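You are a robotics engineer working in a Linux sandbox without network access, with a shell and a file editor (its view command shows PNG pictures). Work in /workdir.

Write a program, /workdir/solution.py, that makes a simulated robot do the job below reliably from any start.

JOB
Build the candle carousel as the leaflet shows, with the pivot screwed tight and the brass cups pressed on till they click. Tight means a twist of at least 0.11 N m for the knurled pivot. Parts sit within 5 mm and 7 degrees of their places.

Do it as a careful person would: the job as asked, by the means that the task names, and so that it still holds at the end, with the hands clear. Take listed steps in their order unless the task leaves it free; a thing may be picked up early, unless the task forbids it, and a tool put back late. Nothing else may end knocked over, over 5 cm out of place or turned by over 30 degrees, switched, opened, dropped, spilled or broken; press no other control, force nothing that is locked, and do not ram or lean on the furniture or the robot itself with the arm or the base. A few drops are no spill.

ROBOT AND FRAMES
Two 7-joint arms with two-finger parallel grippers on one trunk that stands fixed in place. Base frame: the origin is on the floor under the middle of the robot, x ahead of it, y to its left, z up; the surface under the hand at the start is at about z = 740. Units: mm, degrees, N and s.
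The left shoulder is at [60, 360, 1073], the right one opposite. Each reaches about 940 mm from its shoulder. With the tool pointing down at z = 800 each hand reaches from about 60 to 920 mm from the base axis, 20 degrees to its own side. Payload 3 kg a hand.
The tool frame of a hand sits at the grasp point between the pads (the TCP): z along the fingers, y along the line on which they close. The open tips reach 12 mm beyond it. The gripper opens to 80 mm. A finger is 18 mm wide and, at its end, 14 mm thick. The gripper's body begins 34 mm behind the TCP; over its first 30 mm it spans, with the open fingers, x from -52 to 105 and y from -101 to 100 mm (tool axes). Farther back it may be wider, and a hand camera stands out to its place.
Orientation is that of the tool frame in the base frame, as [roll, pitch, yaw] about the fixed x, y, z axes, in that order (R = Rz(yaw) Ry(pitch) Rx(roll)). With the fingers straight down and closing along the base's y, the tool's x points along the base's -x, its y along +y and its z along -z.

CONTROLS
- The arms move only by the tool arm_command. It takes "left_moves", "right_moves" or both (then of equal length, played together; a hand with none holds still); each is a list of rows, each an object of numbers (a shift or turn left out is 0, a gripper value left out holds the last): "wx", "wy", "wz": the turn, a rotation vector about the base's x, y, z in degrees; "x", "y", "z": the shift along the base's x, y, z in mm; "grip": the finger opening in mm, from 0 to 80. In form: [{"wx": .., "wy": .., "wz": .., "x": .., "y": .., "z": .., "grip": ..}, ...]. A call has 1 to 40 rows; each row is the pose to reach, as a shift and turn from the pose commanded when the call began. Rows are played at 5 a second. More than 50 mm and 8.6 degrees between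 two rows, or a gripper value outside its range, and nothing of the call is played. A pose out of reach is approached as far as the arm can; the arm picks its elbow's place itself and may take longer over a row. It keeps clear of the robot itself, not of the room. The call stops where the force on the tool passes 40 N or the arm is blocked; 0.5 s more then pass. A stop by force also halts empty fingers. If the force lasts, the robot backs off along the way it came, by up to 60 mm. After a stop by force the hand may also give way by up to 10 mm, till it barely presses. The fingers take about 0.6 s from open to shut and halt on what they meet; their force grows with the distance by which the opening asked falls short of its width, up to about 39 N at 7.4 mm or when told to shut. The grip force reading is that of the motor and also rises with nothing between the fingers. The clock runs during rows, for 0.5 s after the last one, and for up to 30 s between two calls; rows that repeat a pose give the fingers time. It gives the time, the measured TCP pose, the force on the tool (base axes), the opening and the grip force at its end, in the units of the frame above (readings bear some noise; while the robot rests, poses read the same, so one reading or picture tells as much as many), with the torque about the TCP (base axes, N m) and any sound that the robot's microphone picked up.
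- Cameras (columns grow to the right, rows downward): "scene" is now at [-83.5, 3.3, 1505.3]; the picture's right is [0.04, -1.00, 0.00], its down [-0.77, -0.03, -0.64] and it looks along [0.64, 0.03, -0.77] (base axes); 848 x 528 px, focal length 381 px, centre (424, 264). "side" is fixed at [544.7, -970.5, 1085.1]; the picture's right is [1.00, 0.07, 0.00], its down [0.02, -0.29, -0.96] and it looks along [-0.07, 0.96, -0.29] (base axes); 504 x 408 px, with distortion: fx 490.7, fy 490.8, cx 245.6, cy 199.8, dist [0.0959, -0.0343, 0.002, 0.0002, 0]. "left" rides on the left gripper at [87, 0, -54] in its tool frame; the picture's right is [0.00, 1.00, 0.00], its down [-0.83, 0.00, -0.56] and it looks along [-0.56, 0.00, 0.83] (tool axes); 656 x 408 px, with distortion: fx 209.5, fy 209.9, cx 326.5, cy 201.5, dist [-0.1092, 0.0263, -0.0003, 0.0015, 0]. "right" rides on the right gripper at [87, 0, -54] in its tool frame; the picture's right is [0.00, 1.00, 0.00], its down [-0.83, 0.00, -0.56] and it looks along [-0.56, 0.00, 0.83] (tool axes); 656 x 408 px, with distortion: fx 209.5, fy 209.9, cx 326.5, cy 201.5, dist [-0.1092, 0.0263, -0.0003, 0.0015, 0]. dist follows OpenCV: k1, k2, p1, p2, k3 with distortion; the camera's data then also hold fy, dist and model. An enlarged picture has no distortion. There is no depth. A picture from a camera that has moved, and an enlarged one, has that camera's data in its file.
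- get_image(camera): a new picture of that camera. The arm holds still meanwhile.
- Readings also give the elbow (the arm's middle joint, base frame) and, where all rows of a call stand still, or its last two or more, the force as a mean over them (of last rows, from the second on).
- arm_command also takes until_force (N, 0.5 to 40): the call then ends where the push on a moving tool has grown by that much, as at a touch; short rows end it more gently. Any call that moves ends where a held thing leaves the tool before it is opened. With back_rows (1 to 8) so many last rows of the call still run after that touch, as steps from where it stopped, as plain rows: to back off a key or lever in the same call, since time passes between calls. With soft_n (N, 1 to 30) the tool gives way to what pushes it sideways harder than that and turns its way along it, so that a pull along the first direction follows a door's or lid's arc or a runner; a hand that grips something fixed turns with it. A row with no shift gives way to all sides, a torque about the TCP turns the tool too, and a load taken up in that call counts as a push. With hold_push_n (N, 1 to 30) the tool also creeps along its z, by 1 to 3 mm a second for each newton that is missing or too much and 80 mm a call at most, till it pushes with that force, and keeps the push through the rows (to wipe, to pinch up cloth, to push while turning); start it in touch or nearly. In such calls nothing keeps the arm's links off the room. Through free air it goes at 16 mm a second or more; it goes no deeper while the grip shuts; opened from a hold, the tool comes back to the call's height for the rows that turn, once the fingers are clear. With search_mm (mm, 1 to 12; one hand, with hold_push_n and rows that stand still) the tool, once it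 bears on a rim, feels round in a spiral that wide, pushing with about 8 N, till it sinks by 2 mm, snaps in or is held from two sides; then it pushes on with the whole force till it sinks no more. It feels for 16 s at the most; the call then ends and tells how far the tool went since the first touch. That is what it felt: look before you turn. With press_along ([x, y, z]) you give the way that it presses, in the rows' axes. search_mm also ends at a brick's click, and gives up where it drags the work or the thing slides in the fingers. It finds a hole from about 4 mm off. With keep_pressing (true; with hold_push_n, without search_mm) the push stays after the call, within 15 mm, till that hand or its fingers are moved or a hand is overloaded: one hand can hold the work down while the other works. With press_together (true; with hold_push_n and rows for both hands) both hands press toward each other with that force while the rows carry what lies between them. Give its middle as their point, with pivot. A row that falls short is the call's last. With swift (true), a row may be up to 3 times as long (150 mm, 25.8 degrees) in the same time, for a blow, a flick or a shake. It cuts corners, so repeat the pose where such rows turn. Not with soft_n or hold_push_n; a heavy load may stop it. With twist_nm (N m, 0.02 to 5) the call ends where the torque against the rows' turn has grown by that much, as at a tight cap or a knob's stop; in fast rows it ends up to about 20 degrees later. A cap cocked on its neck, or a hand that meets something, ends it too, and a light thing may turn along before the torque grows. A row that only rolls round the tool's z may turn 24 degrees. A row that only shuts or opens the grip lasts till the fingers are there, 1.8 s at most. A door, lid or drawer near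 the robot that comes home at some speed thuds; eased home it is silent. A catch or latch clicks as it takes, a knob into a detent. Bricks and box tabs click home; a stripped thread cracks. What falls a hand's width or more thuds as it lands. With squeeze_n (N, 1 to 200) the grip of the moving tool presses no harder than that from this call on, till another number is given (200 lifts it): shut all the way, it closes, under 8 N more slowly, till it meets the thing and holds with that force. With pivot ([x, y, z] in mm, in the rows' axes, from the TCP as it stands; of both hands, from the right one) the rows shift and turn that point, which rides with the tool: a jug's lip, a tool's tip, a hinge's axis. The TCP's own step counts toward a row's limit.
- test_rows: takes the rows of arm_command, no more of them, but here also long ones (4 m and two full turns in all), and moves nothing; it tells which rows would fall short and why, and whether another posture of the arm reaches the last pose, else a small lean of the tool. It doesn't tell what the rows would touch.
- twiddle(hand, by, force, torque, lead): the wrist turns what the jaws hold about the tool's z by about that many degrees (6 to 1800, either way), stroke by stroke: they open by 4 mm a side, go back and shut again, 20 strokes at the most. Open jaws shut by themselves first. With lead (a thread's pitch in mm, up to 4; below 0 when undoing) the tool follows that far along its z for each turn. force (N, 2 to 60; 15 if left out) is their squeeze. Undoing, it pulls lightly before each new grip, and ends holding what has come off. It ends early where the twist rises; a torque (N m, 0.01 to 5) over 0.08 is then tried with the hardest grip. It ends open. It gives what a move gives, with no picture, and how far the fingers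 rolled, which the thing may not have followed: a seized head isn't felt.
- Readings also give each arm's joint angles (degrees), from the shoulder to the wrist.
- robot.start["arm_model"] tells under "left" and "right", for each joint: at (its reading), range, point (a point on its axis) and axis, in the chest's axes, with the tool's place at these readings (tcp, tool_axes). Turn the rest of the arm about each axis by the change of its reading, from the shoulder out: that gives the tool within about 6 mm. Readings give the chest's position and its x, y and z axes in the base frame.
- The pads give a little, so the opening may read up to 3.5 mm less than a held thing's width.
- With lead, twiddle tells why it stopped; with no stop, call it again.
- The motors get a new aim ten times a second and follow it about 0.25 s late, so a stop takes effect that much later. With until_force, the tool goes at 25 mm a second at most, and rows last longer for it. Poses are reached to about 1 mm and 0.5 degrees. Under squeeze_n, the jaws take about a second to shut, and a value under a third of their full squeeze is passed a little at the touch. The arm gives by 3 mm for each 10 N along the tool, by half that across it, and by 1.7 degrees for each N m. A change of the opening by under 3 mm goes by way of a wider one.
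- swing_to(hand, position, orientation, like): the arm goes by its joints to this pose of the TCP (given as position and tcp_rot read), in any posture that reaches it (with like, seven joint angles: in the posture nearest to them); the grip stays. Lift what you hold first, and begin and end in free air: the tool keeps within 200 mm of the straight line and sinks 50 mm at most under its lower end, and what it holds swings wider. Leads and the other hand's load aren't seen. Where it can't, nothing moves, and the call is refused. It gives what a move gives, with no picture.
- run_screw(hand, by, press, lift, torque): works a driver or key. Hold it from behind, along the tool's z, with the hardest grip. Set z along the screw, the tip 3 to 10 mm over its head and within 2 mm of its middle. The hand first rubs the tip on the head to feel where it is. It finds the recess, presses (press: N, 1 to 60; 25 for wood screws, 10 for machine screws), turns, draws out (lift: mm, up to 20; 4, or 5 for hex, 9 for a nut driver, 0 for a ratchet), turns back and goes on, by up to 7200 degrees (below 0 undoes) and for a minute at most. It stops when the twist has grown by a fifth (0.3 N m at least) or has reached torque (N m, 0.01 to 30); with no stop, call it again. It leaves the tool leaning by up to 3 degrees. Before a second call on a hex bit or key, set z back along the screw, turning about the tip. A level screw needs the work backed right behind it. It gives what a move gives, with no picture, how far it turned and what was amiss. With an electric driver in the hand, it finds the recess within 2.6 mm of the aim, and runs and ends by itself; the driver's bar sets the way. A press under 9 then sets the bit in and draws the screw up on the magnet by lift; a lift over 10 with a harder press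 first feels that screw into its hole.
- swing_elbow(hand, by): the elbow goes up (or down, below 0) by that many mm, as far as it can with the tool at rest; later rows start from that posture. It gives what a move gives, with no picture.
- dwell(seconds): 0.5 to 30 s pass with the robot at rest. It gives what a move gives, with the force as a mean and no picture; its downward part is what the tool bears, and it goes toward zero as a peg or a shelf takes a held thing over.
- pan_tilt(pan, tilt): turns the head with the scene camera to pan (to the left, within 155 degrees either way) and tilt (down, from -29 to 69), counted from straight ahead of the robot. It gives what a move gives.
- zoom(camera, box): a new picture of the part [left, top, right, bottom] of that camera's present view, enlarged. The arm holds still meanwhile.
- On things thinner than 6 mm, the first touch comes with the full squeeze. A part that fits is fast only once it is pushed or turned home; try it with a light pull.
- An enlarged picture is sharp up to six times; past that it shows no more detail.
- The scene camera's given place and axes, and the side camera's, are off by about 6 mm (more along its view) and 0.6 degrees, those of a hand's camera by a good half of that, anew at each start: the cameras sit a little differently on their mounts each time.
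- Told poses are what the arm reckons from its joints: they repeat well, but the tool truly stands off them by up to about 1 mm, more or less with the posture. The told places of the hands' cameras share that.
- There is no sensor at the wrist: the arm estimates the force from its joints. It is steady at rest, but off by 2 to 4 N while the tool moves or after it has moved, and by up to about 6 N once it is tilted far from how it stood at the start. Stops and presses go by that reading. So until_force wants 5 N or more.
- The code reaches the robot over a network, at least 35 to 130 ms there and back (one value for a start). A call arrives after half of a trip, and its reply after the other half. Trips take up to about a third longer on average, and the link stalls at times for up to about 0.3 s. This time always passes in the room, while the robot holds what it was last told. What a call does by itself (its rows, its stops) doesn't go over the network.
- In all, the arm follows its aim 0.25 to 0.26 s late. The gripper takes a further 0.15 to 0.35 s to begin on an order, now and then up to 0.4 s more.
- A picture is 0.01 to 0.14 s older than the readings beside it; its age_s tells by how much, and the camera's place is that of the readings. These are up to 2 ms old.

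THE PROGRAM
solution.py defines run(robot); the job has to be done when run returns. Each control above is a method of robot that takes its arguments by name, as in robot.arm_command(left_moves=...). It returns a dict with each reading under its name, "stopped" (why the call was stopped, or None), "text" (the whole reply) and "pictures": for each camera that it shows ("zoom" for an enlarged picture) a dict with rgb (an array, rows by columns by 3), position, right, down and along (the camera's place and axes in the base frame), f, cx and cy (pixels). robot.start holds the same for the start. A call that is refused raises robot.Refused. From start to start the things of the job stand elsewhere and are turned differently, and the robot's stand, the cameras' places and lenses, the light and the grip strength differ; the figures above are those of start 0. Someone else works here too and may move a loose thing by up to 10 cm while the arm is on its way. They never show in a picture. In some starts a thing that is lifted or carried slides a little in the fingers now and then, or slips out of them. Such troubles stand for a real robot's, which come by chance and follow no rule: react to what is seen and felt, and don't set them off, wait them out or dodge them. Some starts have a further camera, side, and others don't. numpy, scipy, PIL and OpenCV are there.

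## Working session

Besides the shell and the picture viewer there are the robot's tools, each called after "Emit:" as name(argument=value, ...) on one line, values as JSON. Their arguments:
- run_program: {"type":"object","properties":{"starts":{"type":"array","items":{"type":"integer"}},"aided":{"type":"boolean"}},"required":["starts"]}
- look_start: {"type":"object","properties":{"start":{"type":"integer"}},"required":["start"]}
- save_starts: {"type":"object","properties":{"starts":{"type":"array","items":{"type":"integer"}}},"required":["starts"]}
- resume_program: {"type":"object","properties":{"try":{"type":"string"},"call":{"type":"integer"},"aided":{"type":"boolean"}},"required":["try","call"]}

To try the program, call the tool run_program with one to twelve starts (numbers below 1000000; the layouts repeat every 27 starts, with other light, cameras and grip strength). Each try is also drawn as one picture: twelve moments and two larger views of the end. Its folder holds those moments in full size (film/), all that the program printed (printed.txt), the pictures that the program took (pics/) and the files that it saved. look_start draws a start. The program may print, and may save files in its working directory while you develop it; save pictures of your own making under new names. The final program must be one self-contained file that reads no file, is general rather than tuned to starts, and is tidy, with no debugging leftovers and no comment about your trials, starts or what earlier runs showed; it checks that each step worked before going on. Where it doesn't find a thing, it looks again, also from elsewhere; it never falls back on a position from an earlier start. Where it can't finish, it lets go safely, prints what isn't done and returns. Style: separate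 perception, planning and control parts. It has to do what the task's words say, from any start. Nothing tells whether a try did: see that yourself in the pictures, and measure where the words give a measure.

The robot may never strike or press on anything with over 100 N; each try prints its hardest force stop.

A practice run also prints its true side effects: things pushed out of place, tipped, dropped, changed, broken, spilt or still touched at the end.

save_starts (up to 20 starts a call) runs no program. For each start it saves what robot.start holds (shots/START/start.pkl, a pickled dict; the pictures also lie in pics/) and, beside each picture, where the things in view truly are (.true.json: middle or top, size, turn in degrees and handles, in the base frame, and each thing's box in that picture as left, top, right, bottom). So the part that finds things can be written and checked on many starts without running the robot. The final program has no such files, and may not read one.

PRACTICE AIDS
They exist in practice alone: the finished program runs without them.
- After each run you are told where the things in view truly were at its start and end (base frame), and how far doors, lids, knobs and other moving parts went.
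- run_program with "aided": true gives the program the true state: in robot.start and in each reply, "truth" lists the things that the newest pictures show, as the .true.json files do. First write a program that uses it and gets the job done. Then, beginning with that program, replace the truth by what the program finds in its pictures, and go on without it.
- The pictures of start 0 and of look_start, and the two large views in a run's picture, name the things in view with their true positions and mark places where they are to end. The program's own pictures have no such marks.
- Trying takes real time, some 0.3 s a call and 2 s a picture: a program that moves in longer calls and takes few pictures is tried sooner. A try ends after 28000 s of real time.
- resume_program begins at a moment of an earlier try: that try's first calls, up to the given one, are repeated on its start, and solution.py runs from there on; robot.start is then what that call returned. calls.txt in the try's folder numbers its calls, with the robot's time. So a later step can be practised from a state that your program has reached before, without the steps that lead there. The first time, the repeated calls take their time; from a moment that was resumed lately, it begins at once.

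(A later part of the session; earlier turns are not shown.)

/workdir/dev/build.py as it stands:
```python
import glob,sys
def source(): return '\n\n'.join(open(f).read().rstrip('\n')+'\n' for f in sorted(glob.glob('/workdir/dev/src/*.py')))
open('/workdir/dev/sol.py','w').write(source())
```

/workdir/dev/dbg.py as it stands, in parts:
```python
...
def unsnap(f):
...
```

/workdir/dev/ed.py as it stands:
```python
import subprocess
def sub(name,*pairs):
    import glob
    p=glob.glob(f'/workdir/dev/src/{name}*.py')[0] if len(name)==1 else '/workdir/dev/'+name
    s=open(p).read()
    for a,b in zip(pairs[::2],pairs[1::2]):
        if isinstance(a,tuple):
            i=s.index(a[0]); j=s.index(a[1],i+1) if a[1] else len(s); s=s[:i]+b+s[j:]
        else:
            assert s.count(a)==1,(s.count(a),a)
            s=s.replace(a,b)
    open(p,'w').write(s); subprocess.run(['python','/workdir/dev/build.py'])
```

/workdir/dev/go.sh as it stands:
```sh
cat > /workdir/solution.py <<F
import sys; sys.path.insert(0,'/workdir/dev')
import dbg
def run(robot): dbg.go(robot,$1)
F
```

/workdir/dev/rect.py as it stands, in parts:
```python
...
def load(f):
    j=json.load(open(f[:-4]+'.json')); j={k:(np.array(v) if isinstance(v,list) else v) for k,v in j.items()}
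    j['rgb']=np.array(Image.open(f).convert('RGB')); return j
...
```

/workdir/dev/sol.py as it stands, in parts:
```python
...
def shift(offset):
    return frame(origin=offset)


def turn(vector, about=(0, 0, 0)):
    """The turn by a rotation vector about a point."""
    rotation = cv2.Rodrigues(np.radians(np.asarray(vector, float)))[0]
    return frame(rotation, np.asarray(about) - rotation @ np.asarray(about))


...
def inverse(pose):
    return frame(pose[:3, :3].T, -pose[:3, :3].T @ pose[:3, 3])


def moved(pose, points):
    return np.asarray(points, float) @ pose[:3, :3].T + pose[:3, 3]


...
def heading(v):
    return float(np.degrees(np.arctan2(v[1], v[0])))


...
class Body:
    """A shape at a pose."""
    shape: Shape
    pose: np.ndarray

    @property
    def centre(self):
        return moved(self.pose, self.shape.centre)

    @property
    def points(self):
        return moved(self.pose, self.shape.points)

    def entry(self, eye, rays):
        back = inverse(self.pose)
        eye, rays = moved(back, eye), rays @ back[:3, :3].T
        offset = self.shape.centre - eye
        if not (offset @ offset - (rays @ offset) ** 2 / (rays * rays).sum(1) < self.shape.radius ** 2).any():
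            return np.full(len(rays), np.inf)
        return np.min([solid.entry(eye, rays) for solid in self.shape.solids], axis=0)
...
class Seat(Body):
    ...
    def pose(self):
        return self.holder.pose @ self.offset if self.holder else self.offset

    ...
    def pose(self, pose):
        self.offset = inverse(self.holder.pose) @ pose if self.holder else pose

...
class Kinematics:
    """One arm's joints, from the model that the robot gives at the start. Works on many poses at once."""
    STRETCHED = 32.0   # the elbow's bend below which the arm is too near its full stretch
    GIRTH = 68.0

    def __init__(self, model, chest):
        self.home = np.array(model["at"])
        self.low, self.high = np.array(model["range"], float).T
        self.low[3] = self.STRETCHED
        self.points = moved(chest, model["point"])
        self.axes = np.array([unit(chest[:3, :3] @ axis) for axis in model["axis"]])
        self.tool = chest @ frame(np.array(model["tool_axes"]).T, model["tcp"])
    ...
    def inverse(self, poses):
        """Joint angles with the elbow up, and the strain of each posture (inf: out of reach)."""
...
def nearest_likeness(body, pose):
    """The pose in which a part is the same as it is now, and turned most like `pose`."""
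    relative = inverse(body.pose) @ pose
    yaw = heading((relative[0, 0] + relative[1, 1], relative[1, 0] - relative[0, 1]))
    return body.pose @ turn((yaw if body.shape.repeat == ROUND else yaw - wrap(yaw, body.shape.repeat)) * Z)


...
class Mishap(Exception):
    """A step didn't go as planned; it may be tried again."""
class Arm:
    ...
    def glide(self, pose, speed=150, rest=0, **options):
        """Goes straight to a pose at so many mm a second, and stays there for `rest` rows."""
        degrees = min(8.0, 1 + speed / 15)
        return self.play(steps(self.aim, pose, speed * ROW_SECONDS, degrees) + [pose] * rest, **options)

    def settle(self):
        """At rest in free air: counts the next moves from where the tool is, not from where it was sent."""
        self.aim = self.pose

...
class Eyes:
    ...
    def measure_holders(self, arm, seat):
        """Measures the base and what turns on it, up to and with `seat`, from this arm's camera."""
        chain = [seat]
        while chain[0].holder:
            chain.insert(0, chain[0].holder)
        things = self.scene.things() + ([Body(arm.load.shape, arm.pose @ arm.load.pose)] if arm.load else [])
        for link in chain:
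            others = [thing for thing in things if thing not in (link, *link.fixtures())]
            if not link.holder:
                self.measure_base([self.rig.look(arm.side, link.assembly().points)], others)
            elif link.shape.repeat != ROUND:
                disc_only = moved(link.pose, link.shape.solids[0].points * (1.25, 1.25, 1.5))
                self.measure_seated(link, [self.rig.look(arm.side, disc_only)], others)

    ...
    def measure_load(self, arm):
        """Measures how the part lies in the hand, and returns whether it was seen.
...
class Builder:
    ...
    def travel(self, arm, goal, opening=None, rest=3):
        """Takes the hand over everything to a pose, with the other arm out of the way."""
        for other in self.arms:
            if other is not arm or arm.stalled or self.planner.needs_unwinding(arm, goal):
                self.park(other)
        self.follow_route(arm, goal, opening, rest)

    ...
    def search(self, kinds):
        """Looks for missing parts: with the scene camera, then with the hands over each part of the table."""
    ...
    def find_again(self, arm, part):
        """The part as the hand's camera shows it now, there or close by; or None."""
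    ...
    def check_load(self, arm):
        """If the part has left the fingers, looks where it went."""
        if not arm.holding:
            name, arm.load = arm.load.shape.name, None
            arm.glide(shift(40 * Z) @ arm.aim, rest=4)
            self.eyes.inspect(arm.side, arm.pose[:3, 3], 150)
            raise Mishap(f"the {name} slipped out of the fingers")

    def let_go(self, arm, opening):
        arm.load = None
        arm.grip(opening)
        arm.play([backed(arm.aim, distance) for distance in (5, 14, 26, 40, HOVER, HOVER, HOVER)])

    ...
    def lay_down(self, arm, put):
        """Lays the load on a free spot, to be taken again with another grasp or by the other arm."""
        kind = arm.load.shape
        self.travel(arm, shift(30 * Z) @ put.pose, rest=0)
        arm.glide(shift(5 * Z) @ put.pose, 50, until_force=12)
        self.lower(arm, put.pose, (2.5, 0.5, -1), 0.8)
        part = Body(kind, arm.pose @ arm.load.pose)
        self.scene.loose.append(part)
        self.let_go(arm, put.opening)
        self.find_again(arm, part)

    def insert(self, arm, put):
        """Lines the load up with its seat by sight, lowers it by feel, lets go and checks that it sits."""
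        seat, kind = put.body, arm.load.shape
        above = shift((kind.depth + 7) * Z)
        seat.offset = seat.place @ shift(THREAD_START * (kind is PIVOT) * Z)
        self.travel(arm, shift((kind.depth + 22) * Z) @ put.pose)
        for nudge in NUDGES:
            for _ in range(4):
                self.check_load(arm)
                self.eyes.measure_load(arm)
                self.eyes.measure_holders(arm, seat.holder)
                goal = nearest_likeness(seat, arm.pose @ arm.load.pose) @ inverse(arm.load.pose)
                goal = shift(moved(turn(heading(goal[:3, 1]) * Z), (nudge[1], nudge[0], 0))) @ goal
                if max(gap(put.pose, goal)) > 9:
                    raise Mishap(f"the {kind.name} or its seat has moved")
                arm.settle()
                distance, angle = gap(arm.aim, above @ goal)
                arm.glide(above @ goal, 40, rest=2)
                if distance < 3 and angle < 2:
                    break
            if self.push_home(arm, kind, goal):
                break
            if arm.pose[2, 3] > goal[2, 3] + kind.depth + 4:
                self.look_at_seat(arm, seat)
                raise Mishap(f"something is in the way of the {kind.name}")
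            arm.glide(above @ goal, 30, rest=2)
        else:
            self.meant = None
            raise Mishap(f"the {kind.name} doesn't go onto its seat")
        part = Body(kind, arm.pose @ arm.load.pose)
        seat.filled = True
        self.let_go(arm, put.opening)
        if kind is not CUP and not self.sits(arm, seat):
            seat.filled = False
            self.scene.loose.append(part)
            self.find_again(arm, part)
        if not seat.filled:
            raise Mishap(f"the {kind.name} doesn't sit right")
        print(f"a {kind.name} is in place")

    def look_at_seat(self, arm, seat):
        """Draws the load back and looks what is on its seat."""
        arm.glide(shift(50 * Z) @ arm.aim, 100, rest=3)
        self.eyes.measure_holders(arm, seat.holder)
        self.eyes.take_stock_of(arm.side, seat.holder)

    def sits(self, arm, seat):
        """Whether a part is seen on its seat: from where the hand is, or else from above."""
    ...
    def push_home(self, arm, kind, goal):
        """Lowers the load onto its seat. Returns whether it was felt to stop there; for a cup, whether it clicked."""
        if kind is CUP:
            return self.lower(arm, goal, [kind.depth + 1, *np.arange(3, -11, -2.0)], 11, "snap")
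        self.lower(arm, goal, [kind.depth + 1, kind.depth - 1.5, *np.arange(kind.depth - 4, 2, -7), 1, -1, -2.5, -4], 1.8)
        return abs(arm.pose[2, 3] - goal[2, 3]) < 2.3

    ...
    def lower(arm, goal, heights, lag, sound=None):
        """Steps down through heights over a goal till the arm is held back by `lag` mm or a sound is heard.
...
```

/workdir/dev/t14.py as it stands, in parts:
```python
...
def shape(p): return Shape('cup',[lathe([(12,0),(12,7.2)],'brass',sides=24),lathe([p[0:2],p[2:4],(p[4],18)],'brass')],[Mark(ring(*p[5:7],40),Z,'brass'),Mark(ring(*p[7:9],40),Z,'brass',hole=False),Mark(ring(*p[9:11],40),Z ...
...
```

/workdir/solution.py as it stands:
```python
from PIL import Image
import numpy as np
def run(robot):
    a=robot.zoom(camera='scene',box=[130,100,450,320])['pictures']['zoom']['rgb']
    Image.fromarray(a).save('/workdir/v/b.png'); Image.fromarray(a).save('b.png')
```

View /workdir/v/a.png

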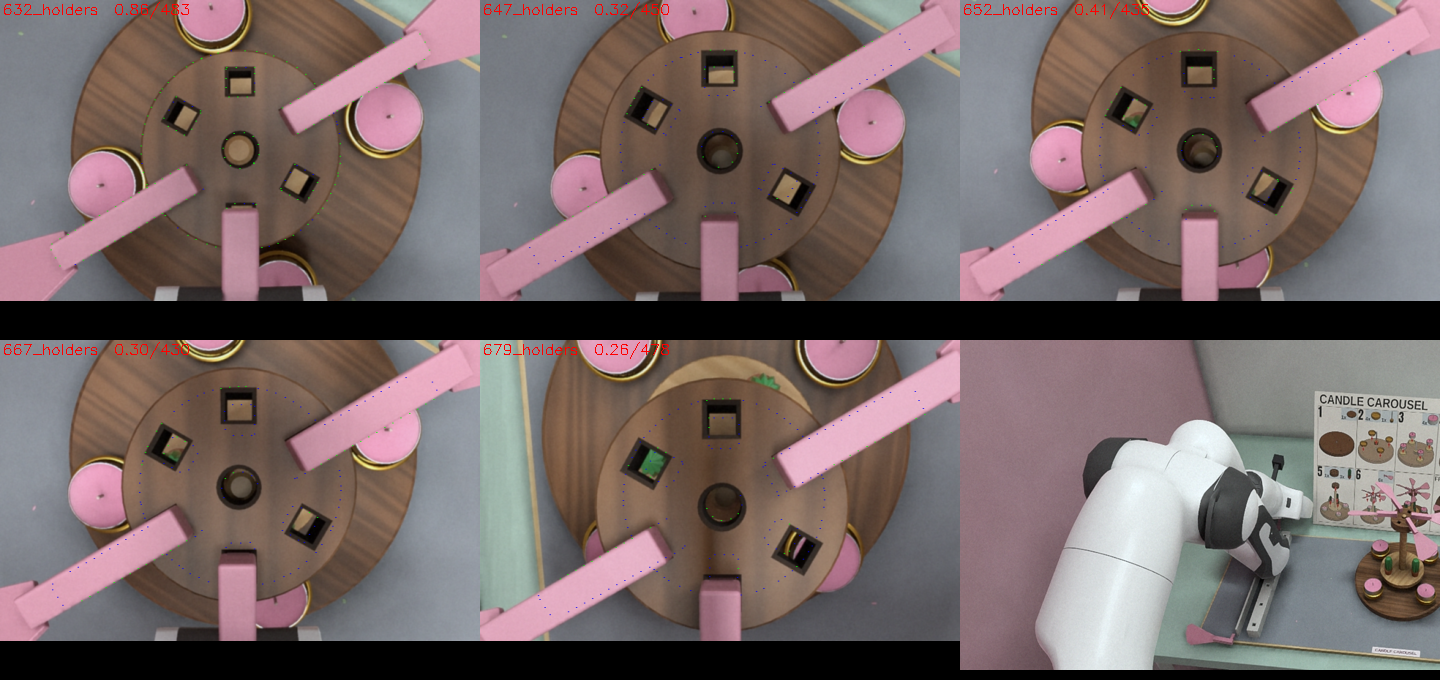

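```bash
cd /workdir/dev; cat > e1.py <<'E'
from ed import sub
sub('e','GIRTH = 68.0','GIRTH = 78.0')
sub('i',('    def insert(self','    def look_at_seat'),'''    def insert(self, arm, put):
        """Brings the load onto its seat, lets go and checks that it sits."""
        seat, kind = put.body, arm.load.shape
        seat.offset = seat.place @ shift(THREAD_START * (kind is PIVOT) * Z)
        self.travel(arm, shift((kind.depth + 22) * Z) @ put.pose)
        self.work_in(arm, put)
        part = arm.carried
        seat.filled = True
        self.let_go(arm, put.opening)
        if kind is not CUP and not self.sits(arm, seat):
            seat.filled = False
            self.scene.loose.append(part)
            self.find_again(arm, part)
        if not seat.filled:
            raise Mishap(f"the {kind.name} doesn't sit right")
        print(f"a {kind.name} is in place")

    def work_in(self, arm, put):
        """Lines the load up by sight and lowers it by feel, a little to one side or another if need be.

        A vane whose peg has entered the hub is never drawn out again, for the hub would come along.
        """
        seat, kind = put.body, arm.load.shape
        height, entered = kind.depth + 7, False
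        for nudge in NUDGES:
            goal = self.line_up(arm, put, height, nudge, patient=entered)
            if self.push_home(arm, kind, goal):
                return
            self.check_load(arm)
            self.eyes.measure_load(arm)
            height = arm.carried.pose[2, 3] - seat.pose[2, 3]
            entered = kind is VANE and height < kind.depth - 4
            if entered and height < 2:
                return
            if height > kind.depth + 4:
                self.look_at_seat(arm, seat)
                raise Mishap(f"something is in the way of the {kind.name}")
            if not entered:
                height = kind.depth + 7
                arm.glide(shift(height * Z) @ goal, 30, rest=2)
        if not entered:
            self.meant = None
            raise Mishap(f"the {kind.name} doesn't go onto its seat")

    def line_up(self, arm, put, height, nudge, patient):
        """Brings the load to a height over its seat. Returns the tool's pose in which it will sit."""
        seat = put.body
        for _ in range(4):
            self.check_load(arm)
            self.eyes.measure_load(arm)
            self.eyes.measure_holders(arm, seat.holder)
            goal = nearest_likeness(seat, arm.carried.pose) @ inverse(arm.load.pose)
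            goal = shift(moved(turn(heading(goal[:3, 1]) * Z), (nudge[1], nudge[0], 0))) @ goal
            if max(gap(put.pose, goal)) > (20 if patient else 9):
                raise Mishap(f"the {seat.shape.name} or its seat has moved")
            arm.settle()
            distance, angle = gap(arm.aim, shift(height * Z) @ goal)
            arm.glide(shift(height * Z) @ goal, 40, rest=2)
            if distance < 3 and angle < 2:
                break
        return goal

''',
'''        self.lower(arm, goal, [kind.depth + 1, kind.depth - 1.5, *np.arange(kind.depth - 4, 2, -7), 1, -1, -2.5, -4], 1.8)
''','''        heights = kind.depth + 1, kind.depth - 1.5, *np.arange(kind.depth - 4, 2, -7), 1, -1, -2.5, -4
        self.lower(arm, goal, [height for height in heights if goal[2, 3] + height < arm.aim[2, 3]], 1.8)
''',"        part = Body(kind, arm.pose @ arm.load.pose)\n","        part = arm.carried\n",
'''by the other arm."""
        kind = arm.load.shape
''','''by the other arm."""
''')
sub('g','''    @property
    def holding''','''    @property
    def carried(self):
        """The load where it is in the room."""
        return Body(self.load.shape, self.pose @ self.load.pose)

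    @property
    def holding''')
sub('h',"([Body(arm.load.shape, arm.pose @ arm.load.pose)] if arm.load else [])","([arm.carried] if arm.load else [])")
E
python e1.py; python - <<'E'
import glob,re,collections
import numpy as np
H=collections.defaultdict(list)
for f in glob.glob('/workdir/runs/0[23][91]_*/log.txt'):
    if '021' in f: continue
    kind=None; last=None
    for l in open(f):
        m=re.search(r'load (\w+)',l)
        if m: kind=m[1]
        if ' lower ' in l:
            v=re.findall(r'(-?[\d.]+)/',l); last=float(v[-1]); first=float(v[0])
            if first>5.5: H[kind].append(last)
for k,v in H.items(): v=np.array(v); print(k,len(v),'pct',np.percentile(v[v<2.3],[0,5,50,95,100]),'>1.5:',np.sort(v[v>1.5]).tolist())
E
```

```text
pivot 31 pct [-0.1   -0.085  0.3    0.585  0.8  ] >1.5: [6.0, 8.2, 8.3, 8.5, 8.5, 8.6, 8.7]
cup 95 pct [-0.5 -0.1  0.3  0.6  0.7] >1.5: []
tealight 110 pct [-0.3   -0.1    0.4    1.125  1.7  ] >1.5: [1.7, 2.3, 2.4, 2.5, 3.3, 4.0, 4.7, 4.8, 4.9, 5.0, 5.1, 5.1, 5.2, 5.6, 5.9]
turntable 24 pct [-0.8   -0.685 -0.4   -0.015  0.2  ] >1.5: []
cactus 87 pct [-1.2 -0.9 -0.6 -0.2 -0.1] >1.5: [3.8, 4.7, 5.4, 5.5, 5.7, 5.7, 5.7, 5.8, 5.8, 5.8, 5.9, 5.9, 6.0, 6.0, 6.0, 6.4]
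hub 23 pct [-0.2 -0.1  0.2  0.5  0.7] >1.5: []
vane 151 pct [-2.9 -0.6  0.5  1.3  2.1] >1.5: [1.6, 1.8, 1.8, 2.1, 3.1, 3.2, 12.4, 19.9, 20.2, 20.8, 21.4, 22.1, 22.1, 22.1, 23.0]
```

```bash
cd /workdir/dev; ls ../runs/031_start32/snap | grep step | sort -n | tail -12 | xargs; bash go.sh "resume='/workdir/runs/031_start32/snap/616_step.pkl'"; ls ../runs/031_start32/snap/616_step.pkl
```

```text
483_step.pkl 513_step.pkl 545_step.pkl 579_step.pkl 613_step.pkl 670_step.pkl 676_step.pkl 723_step.pkl 758_step.pkl 768_step.pkl 803_step.pkl 821_step.pklls: cannot access '../runs/031_start32/snap/616_step.pkl': No such file or directory
```

```bash
cd /workdir/dev; bash go.sh "resume='/workdir/runs/031_start32/snap/625_load.pkl'"; ls ../runs/031_start32/snap/62* | xargs -n1 basename | xargs; bash go.sh "resume='/workdir/runs/031_start32/snap/624_load.pkl'"
```

```text
624_load.pkl 626_load.pkl 627_holders.pkl 62_load.pkl
```

Emit:
resume_program(try="031_start32", call=624, aided=true)

```text
start 32: the program ran to its end; ended at 1179 s after 181 calls; force stops 0; side effects: none; picture: runs/033_start32/film.png
truly, at the start (base frame, mm): carousel turntable middle [683.0, 240.0, 823.0], turned -90.0 degrees; wooden cactus figure middle [744.0, -250.0, 758.0], turned 59.0 degrees; wooden cactus figure middle [581.0, -248.0, 775.0], turned -9.0 degrees; wooden cactus figure middle [774.0, -229.0, 766.0], turned 62.0 degrees; round pink tealight middle [698.0, -377.0, 757.0], turned 5.0 degrees; round pink tealight middle [647.0, -227.0, 757.0], turned 77.0 degrees; round pink tealight middle [767.0, -334.0, 754.0], turned 164.0 degrees; round pink tealight middle [613.0, -331.0, 757.0], turned -36.0 degrees; vane hub middle [564.0, 255.0, 757.0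], turned 17.0 degrees; pink vane middle [432.0, 243.0, 751.0], turned 42.0 degrees; pink vane middle [441.0, 436.0, 756.0], turned 87.0 degrees; pink vane middle [590.0, 488.0, 751.0], turned 82.0 degrees; pink vane middle [819.0, 396.0, 746.0], turned 177.0 degrees; pink vane middle [692.0, 420.0, 762.0], turned -142.0 degrees; pink vane middle [802.0, 327.0, 751.0], turned 173.0 degrees; knurled pivot middle [445.0, 52.0, 788.0], turned -94.0 degrees
truly, at the end (base frame, mm): carousel turntable middle [632.0, 42.0, 857.0], turned 151.0 degrees; wooden cactus figure middle [667.0, 43.0, 809.0], turned 165.0 degrees; wooden cactus figure middle [615.0, 11.0, 809.0], turned -54.0 degrees; wooden cactus figure middle [614.0, 72.0, 809.0], turned -11.0 degrees; round pink tealight middle [689.0, -18.0, 786.0], turned 35.0 degrees; round pink tealight middle [572.0, -15.0, 786.0], turned 92.0 degrees; round pink tealight middle [693.0, 99.0, 786.0], turned -151.0 degrees; round pink tealight middle [576.0, 102.0, 786.0], turned -7.0 degrees; vane hub middle [633.0, 42.0, 919.0], turned 31.0 degrees; pink vane middle [689.0, 76.0, 926.0], turned 31.0 degrees; pink vane middle [632.0, 108.0, 926.0], turned 91.0 degrees; pink vane middle [690.0, 10.0, 926.0], turned -29.0 degrees; pink vane middle [633.0, -24.0, 926.0], turned -89.0 degrees; pink vane middle [575.0, 74.0, 926.0], turned 151.0 degrees; pink vane middle [576.0, 8.0, 926.0], turned -149.0 degrees; knurled pivot middle [632.0, 42.0, 806.0], turned -80.0 degrees
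1179 the carousel is built
real 279 cpu 74
```

```bash
cd /workdir/dev; cat ../runs/029*/log.txt ../runs/031*/log.txt | grep -o "heard[^']*" | sort | uniq -c; cat > fin.py <<'E'
from off import *
for d in sorted(sum((glob.glob(f'/workdir/runs/{r}_*') for r in sys.argv[1:]),[])):
    fs=sorted(glob.glob(d+'/snap/*.pkl'),key=lambda f:int(os.path.basename(f).split('_')[0])); T={}
    for f in fs[-16:]:
        b=unsnap(f)
        for t in b.rig.reading.get('truth',[]): T[t['name'][-4:],*np.round(np.array(t['centre'])/20)]=t['tilt']
    m={}
    for k,v in T.items(): m[k[0]]=max(m.get(k[0],0),v)
    print(d[14:],'base',np.array(gap(b.scene.origin,b.scene.base.pose)),{k:v for k,v in m.items() if v},end='; ')
E
python fin.py 029 031; cat t15.py | head -20; python t15.py 031_start28 031_start45 029_start20 2>&1 | cut -c1-400
```

```text
     96 heard: snap
029_start0 base [0.6 7.1] {'vane': 3}; 029_start1 base [1.4 3.8] {'vane': 28}; 029_start11 base [1.1 4.2] {'vane': 3}; 029_start15 base [1.2 2. ] {'vane': 3}; 029_start17 base [4.2 2.5] {'vane': 3}; 029_start2 base [1.2 4. ] {'vane': 3}; 029_start20 base [2.9 8.2] {'vane': 3}; 029_start23 base [1.  2.2] {'vane': 3}; 029_start25 base [2.8 5.5] {'vane': 3}; 029_start3 base [2.9 8.7] {'vane': 3}; 029_start4 base [2.2 2.6] {'vane': 3}; 029_start7 base [0.8 4. ] {'vane': 3}; 031_start28 base [1.6 4.2] {'vane': 3}; 031_start32 base [1.6 2.3] {'vane': 3}; 031_start33 base [1.2 3.6] {'vane': 3}; 031_start35 base [1.2 2.8] {'vane': 3}; 031_start36 base [1.6 4. ] {'vane': 3}; 031_start37 base [0.6 5.7] {'vane': 3}; 031_start41 base [1.8 4.4] {'vane': 3}; 031_start45 base [1.9 6.9] {'vane': 3}; 031_start46 base [3.4 4.5] {'vane': 3}; 031_start48 base [2.5 1. ] {'vane': 3}; 031_start49 base [2.1 4.4] {'vane': 3}; 031_start53 base [1.3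 5.9] {'vane': 3}; from off import *
for run in sys.argv[1:] or ['020_start0','022_start11','022_start5','022_start15','022_start22']:
    o=[]; n0=snaps(run,'confirm')[1]
    for n in snaps(run,'holders'):
        if n<n0: continue
        b=at(run,f'{n}_holders'); G['rig']=b.rig; t=truth('pivot'); arm=b.eyes.args[0]; r=b.rig.reading
        o.append(f"{t and t[0][1]}/{heading(b.scene.base.pose[:3,0]):.1f}")
        if b.tight: break
        last=(arm.side,tp(arm.pose),arm.opening,r[arm.side+'_gripper_force'],r[arm.side+'_ft_force'],(arm.pose[:3,3]-arm.aim[:3,3]))
    print(run,*(o if len(o)<20 else o[:16]+o[16::8]+o[-2:]),'\n   ',*last)
031_start28 -59.0/-0.5 -59.0/-0.7 -60.0/-0.6 -67.0/-0.4 -74.0/-0.5 -81.0/-0.3 -85.0/-0.5 -85.0/-4.1 
    right [681.  41. 783.] lean38 yaw160 23.7 29.7 [1.3, 2.3, -2.2] [-0.   0.5 -0.1]
031_start45 -44.0/-4.2 -44.0/-4.1 -51.0/-4.3 -57.0/-4.4 -64.0/-4.3 -65.0/-4.7 -65.0/-4.5 -65.0/-4.6 -67.0/-4.5 -67.0/-6.4 
    left [630. -10. 784.] lean38 yaw-138 23.9 32.2 [1.2, -1.1, -0.3] [-1.1  0.2 -0.3]
029_start20 137.0/-0.2 137.0/-0.4 129.0/-0.0 122.0/-0.1 115.0/0.1 115.0/-0.0 114.0/-0.1 114.0/-0.4 114.0/-0.6 114.0/-0.6 114.0/-0.6 114.0/-0.6 114.0/-0.9 114.0/-0.9 114.0/-1.0 114.0/-0.8 107.0/-1.2 107.0/-7.9 
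    left [683. -11. 783.] lean38 yaw-141 23.6 29.1 [2.3, -0.1, -2.5] [ 0.   0.5 -0.4]
```

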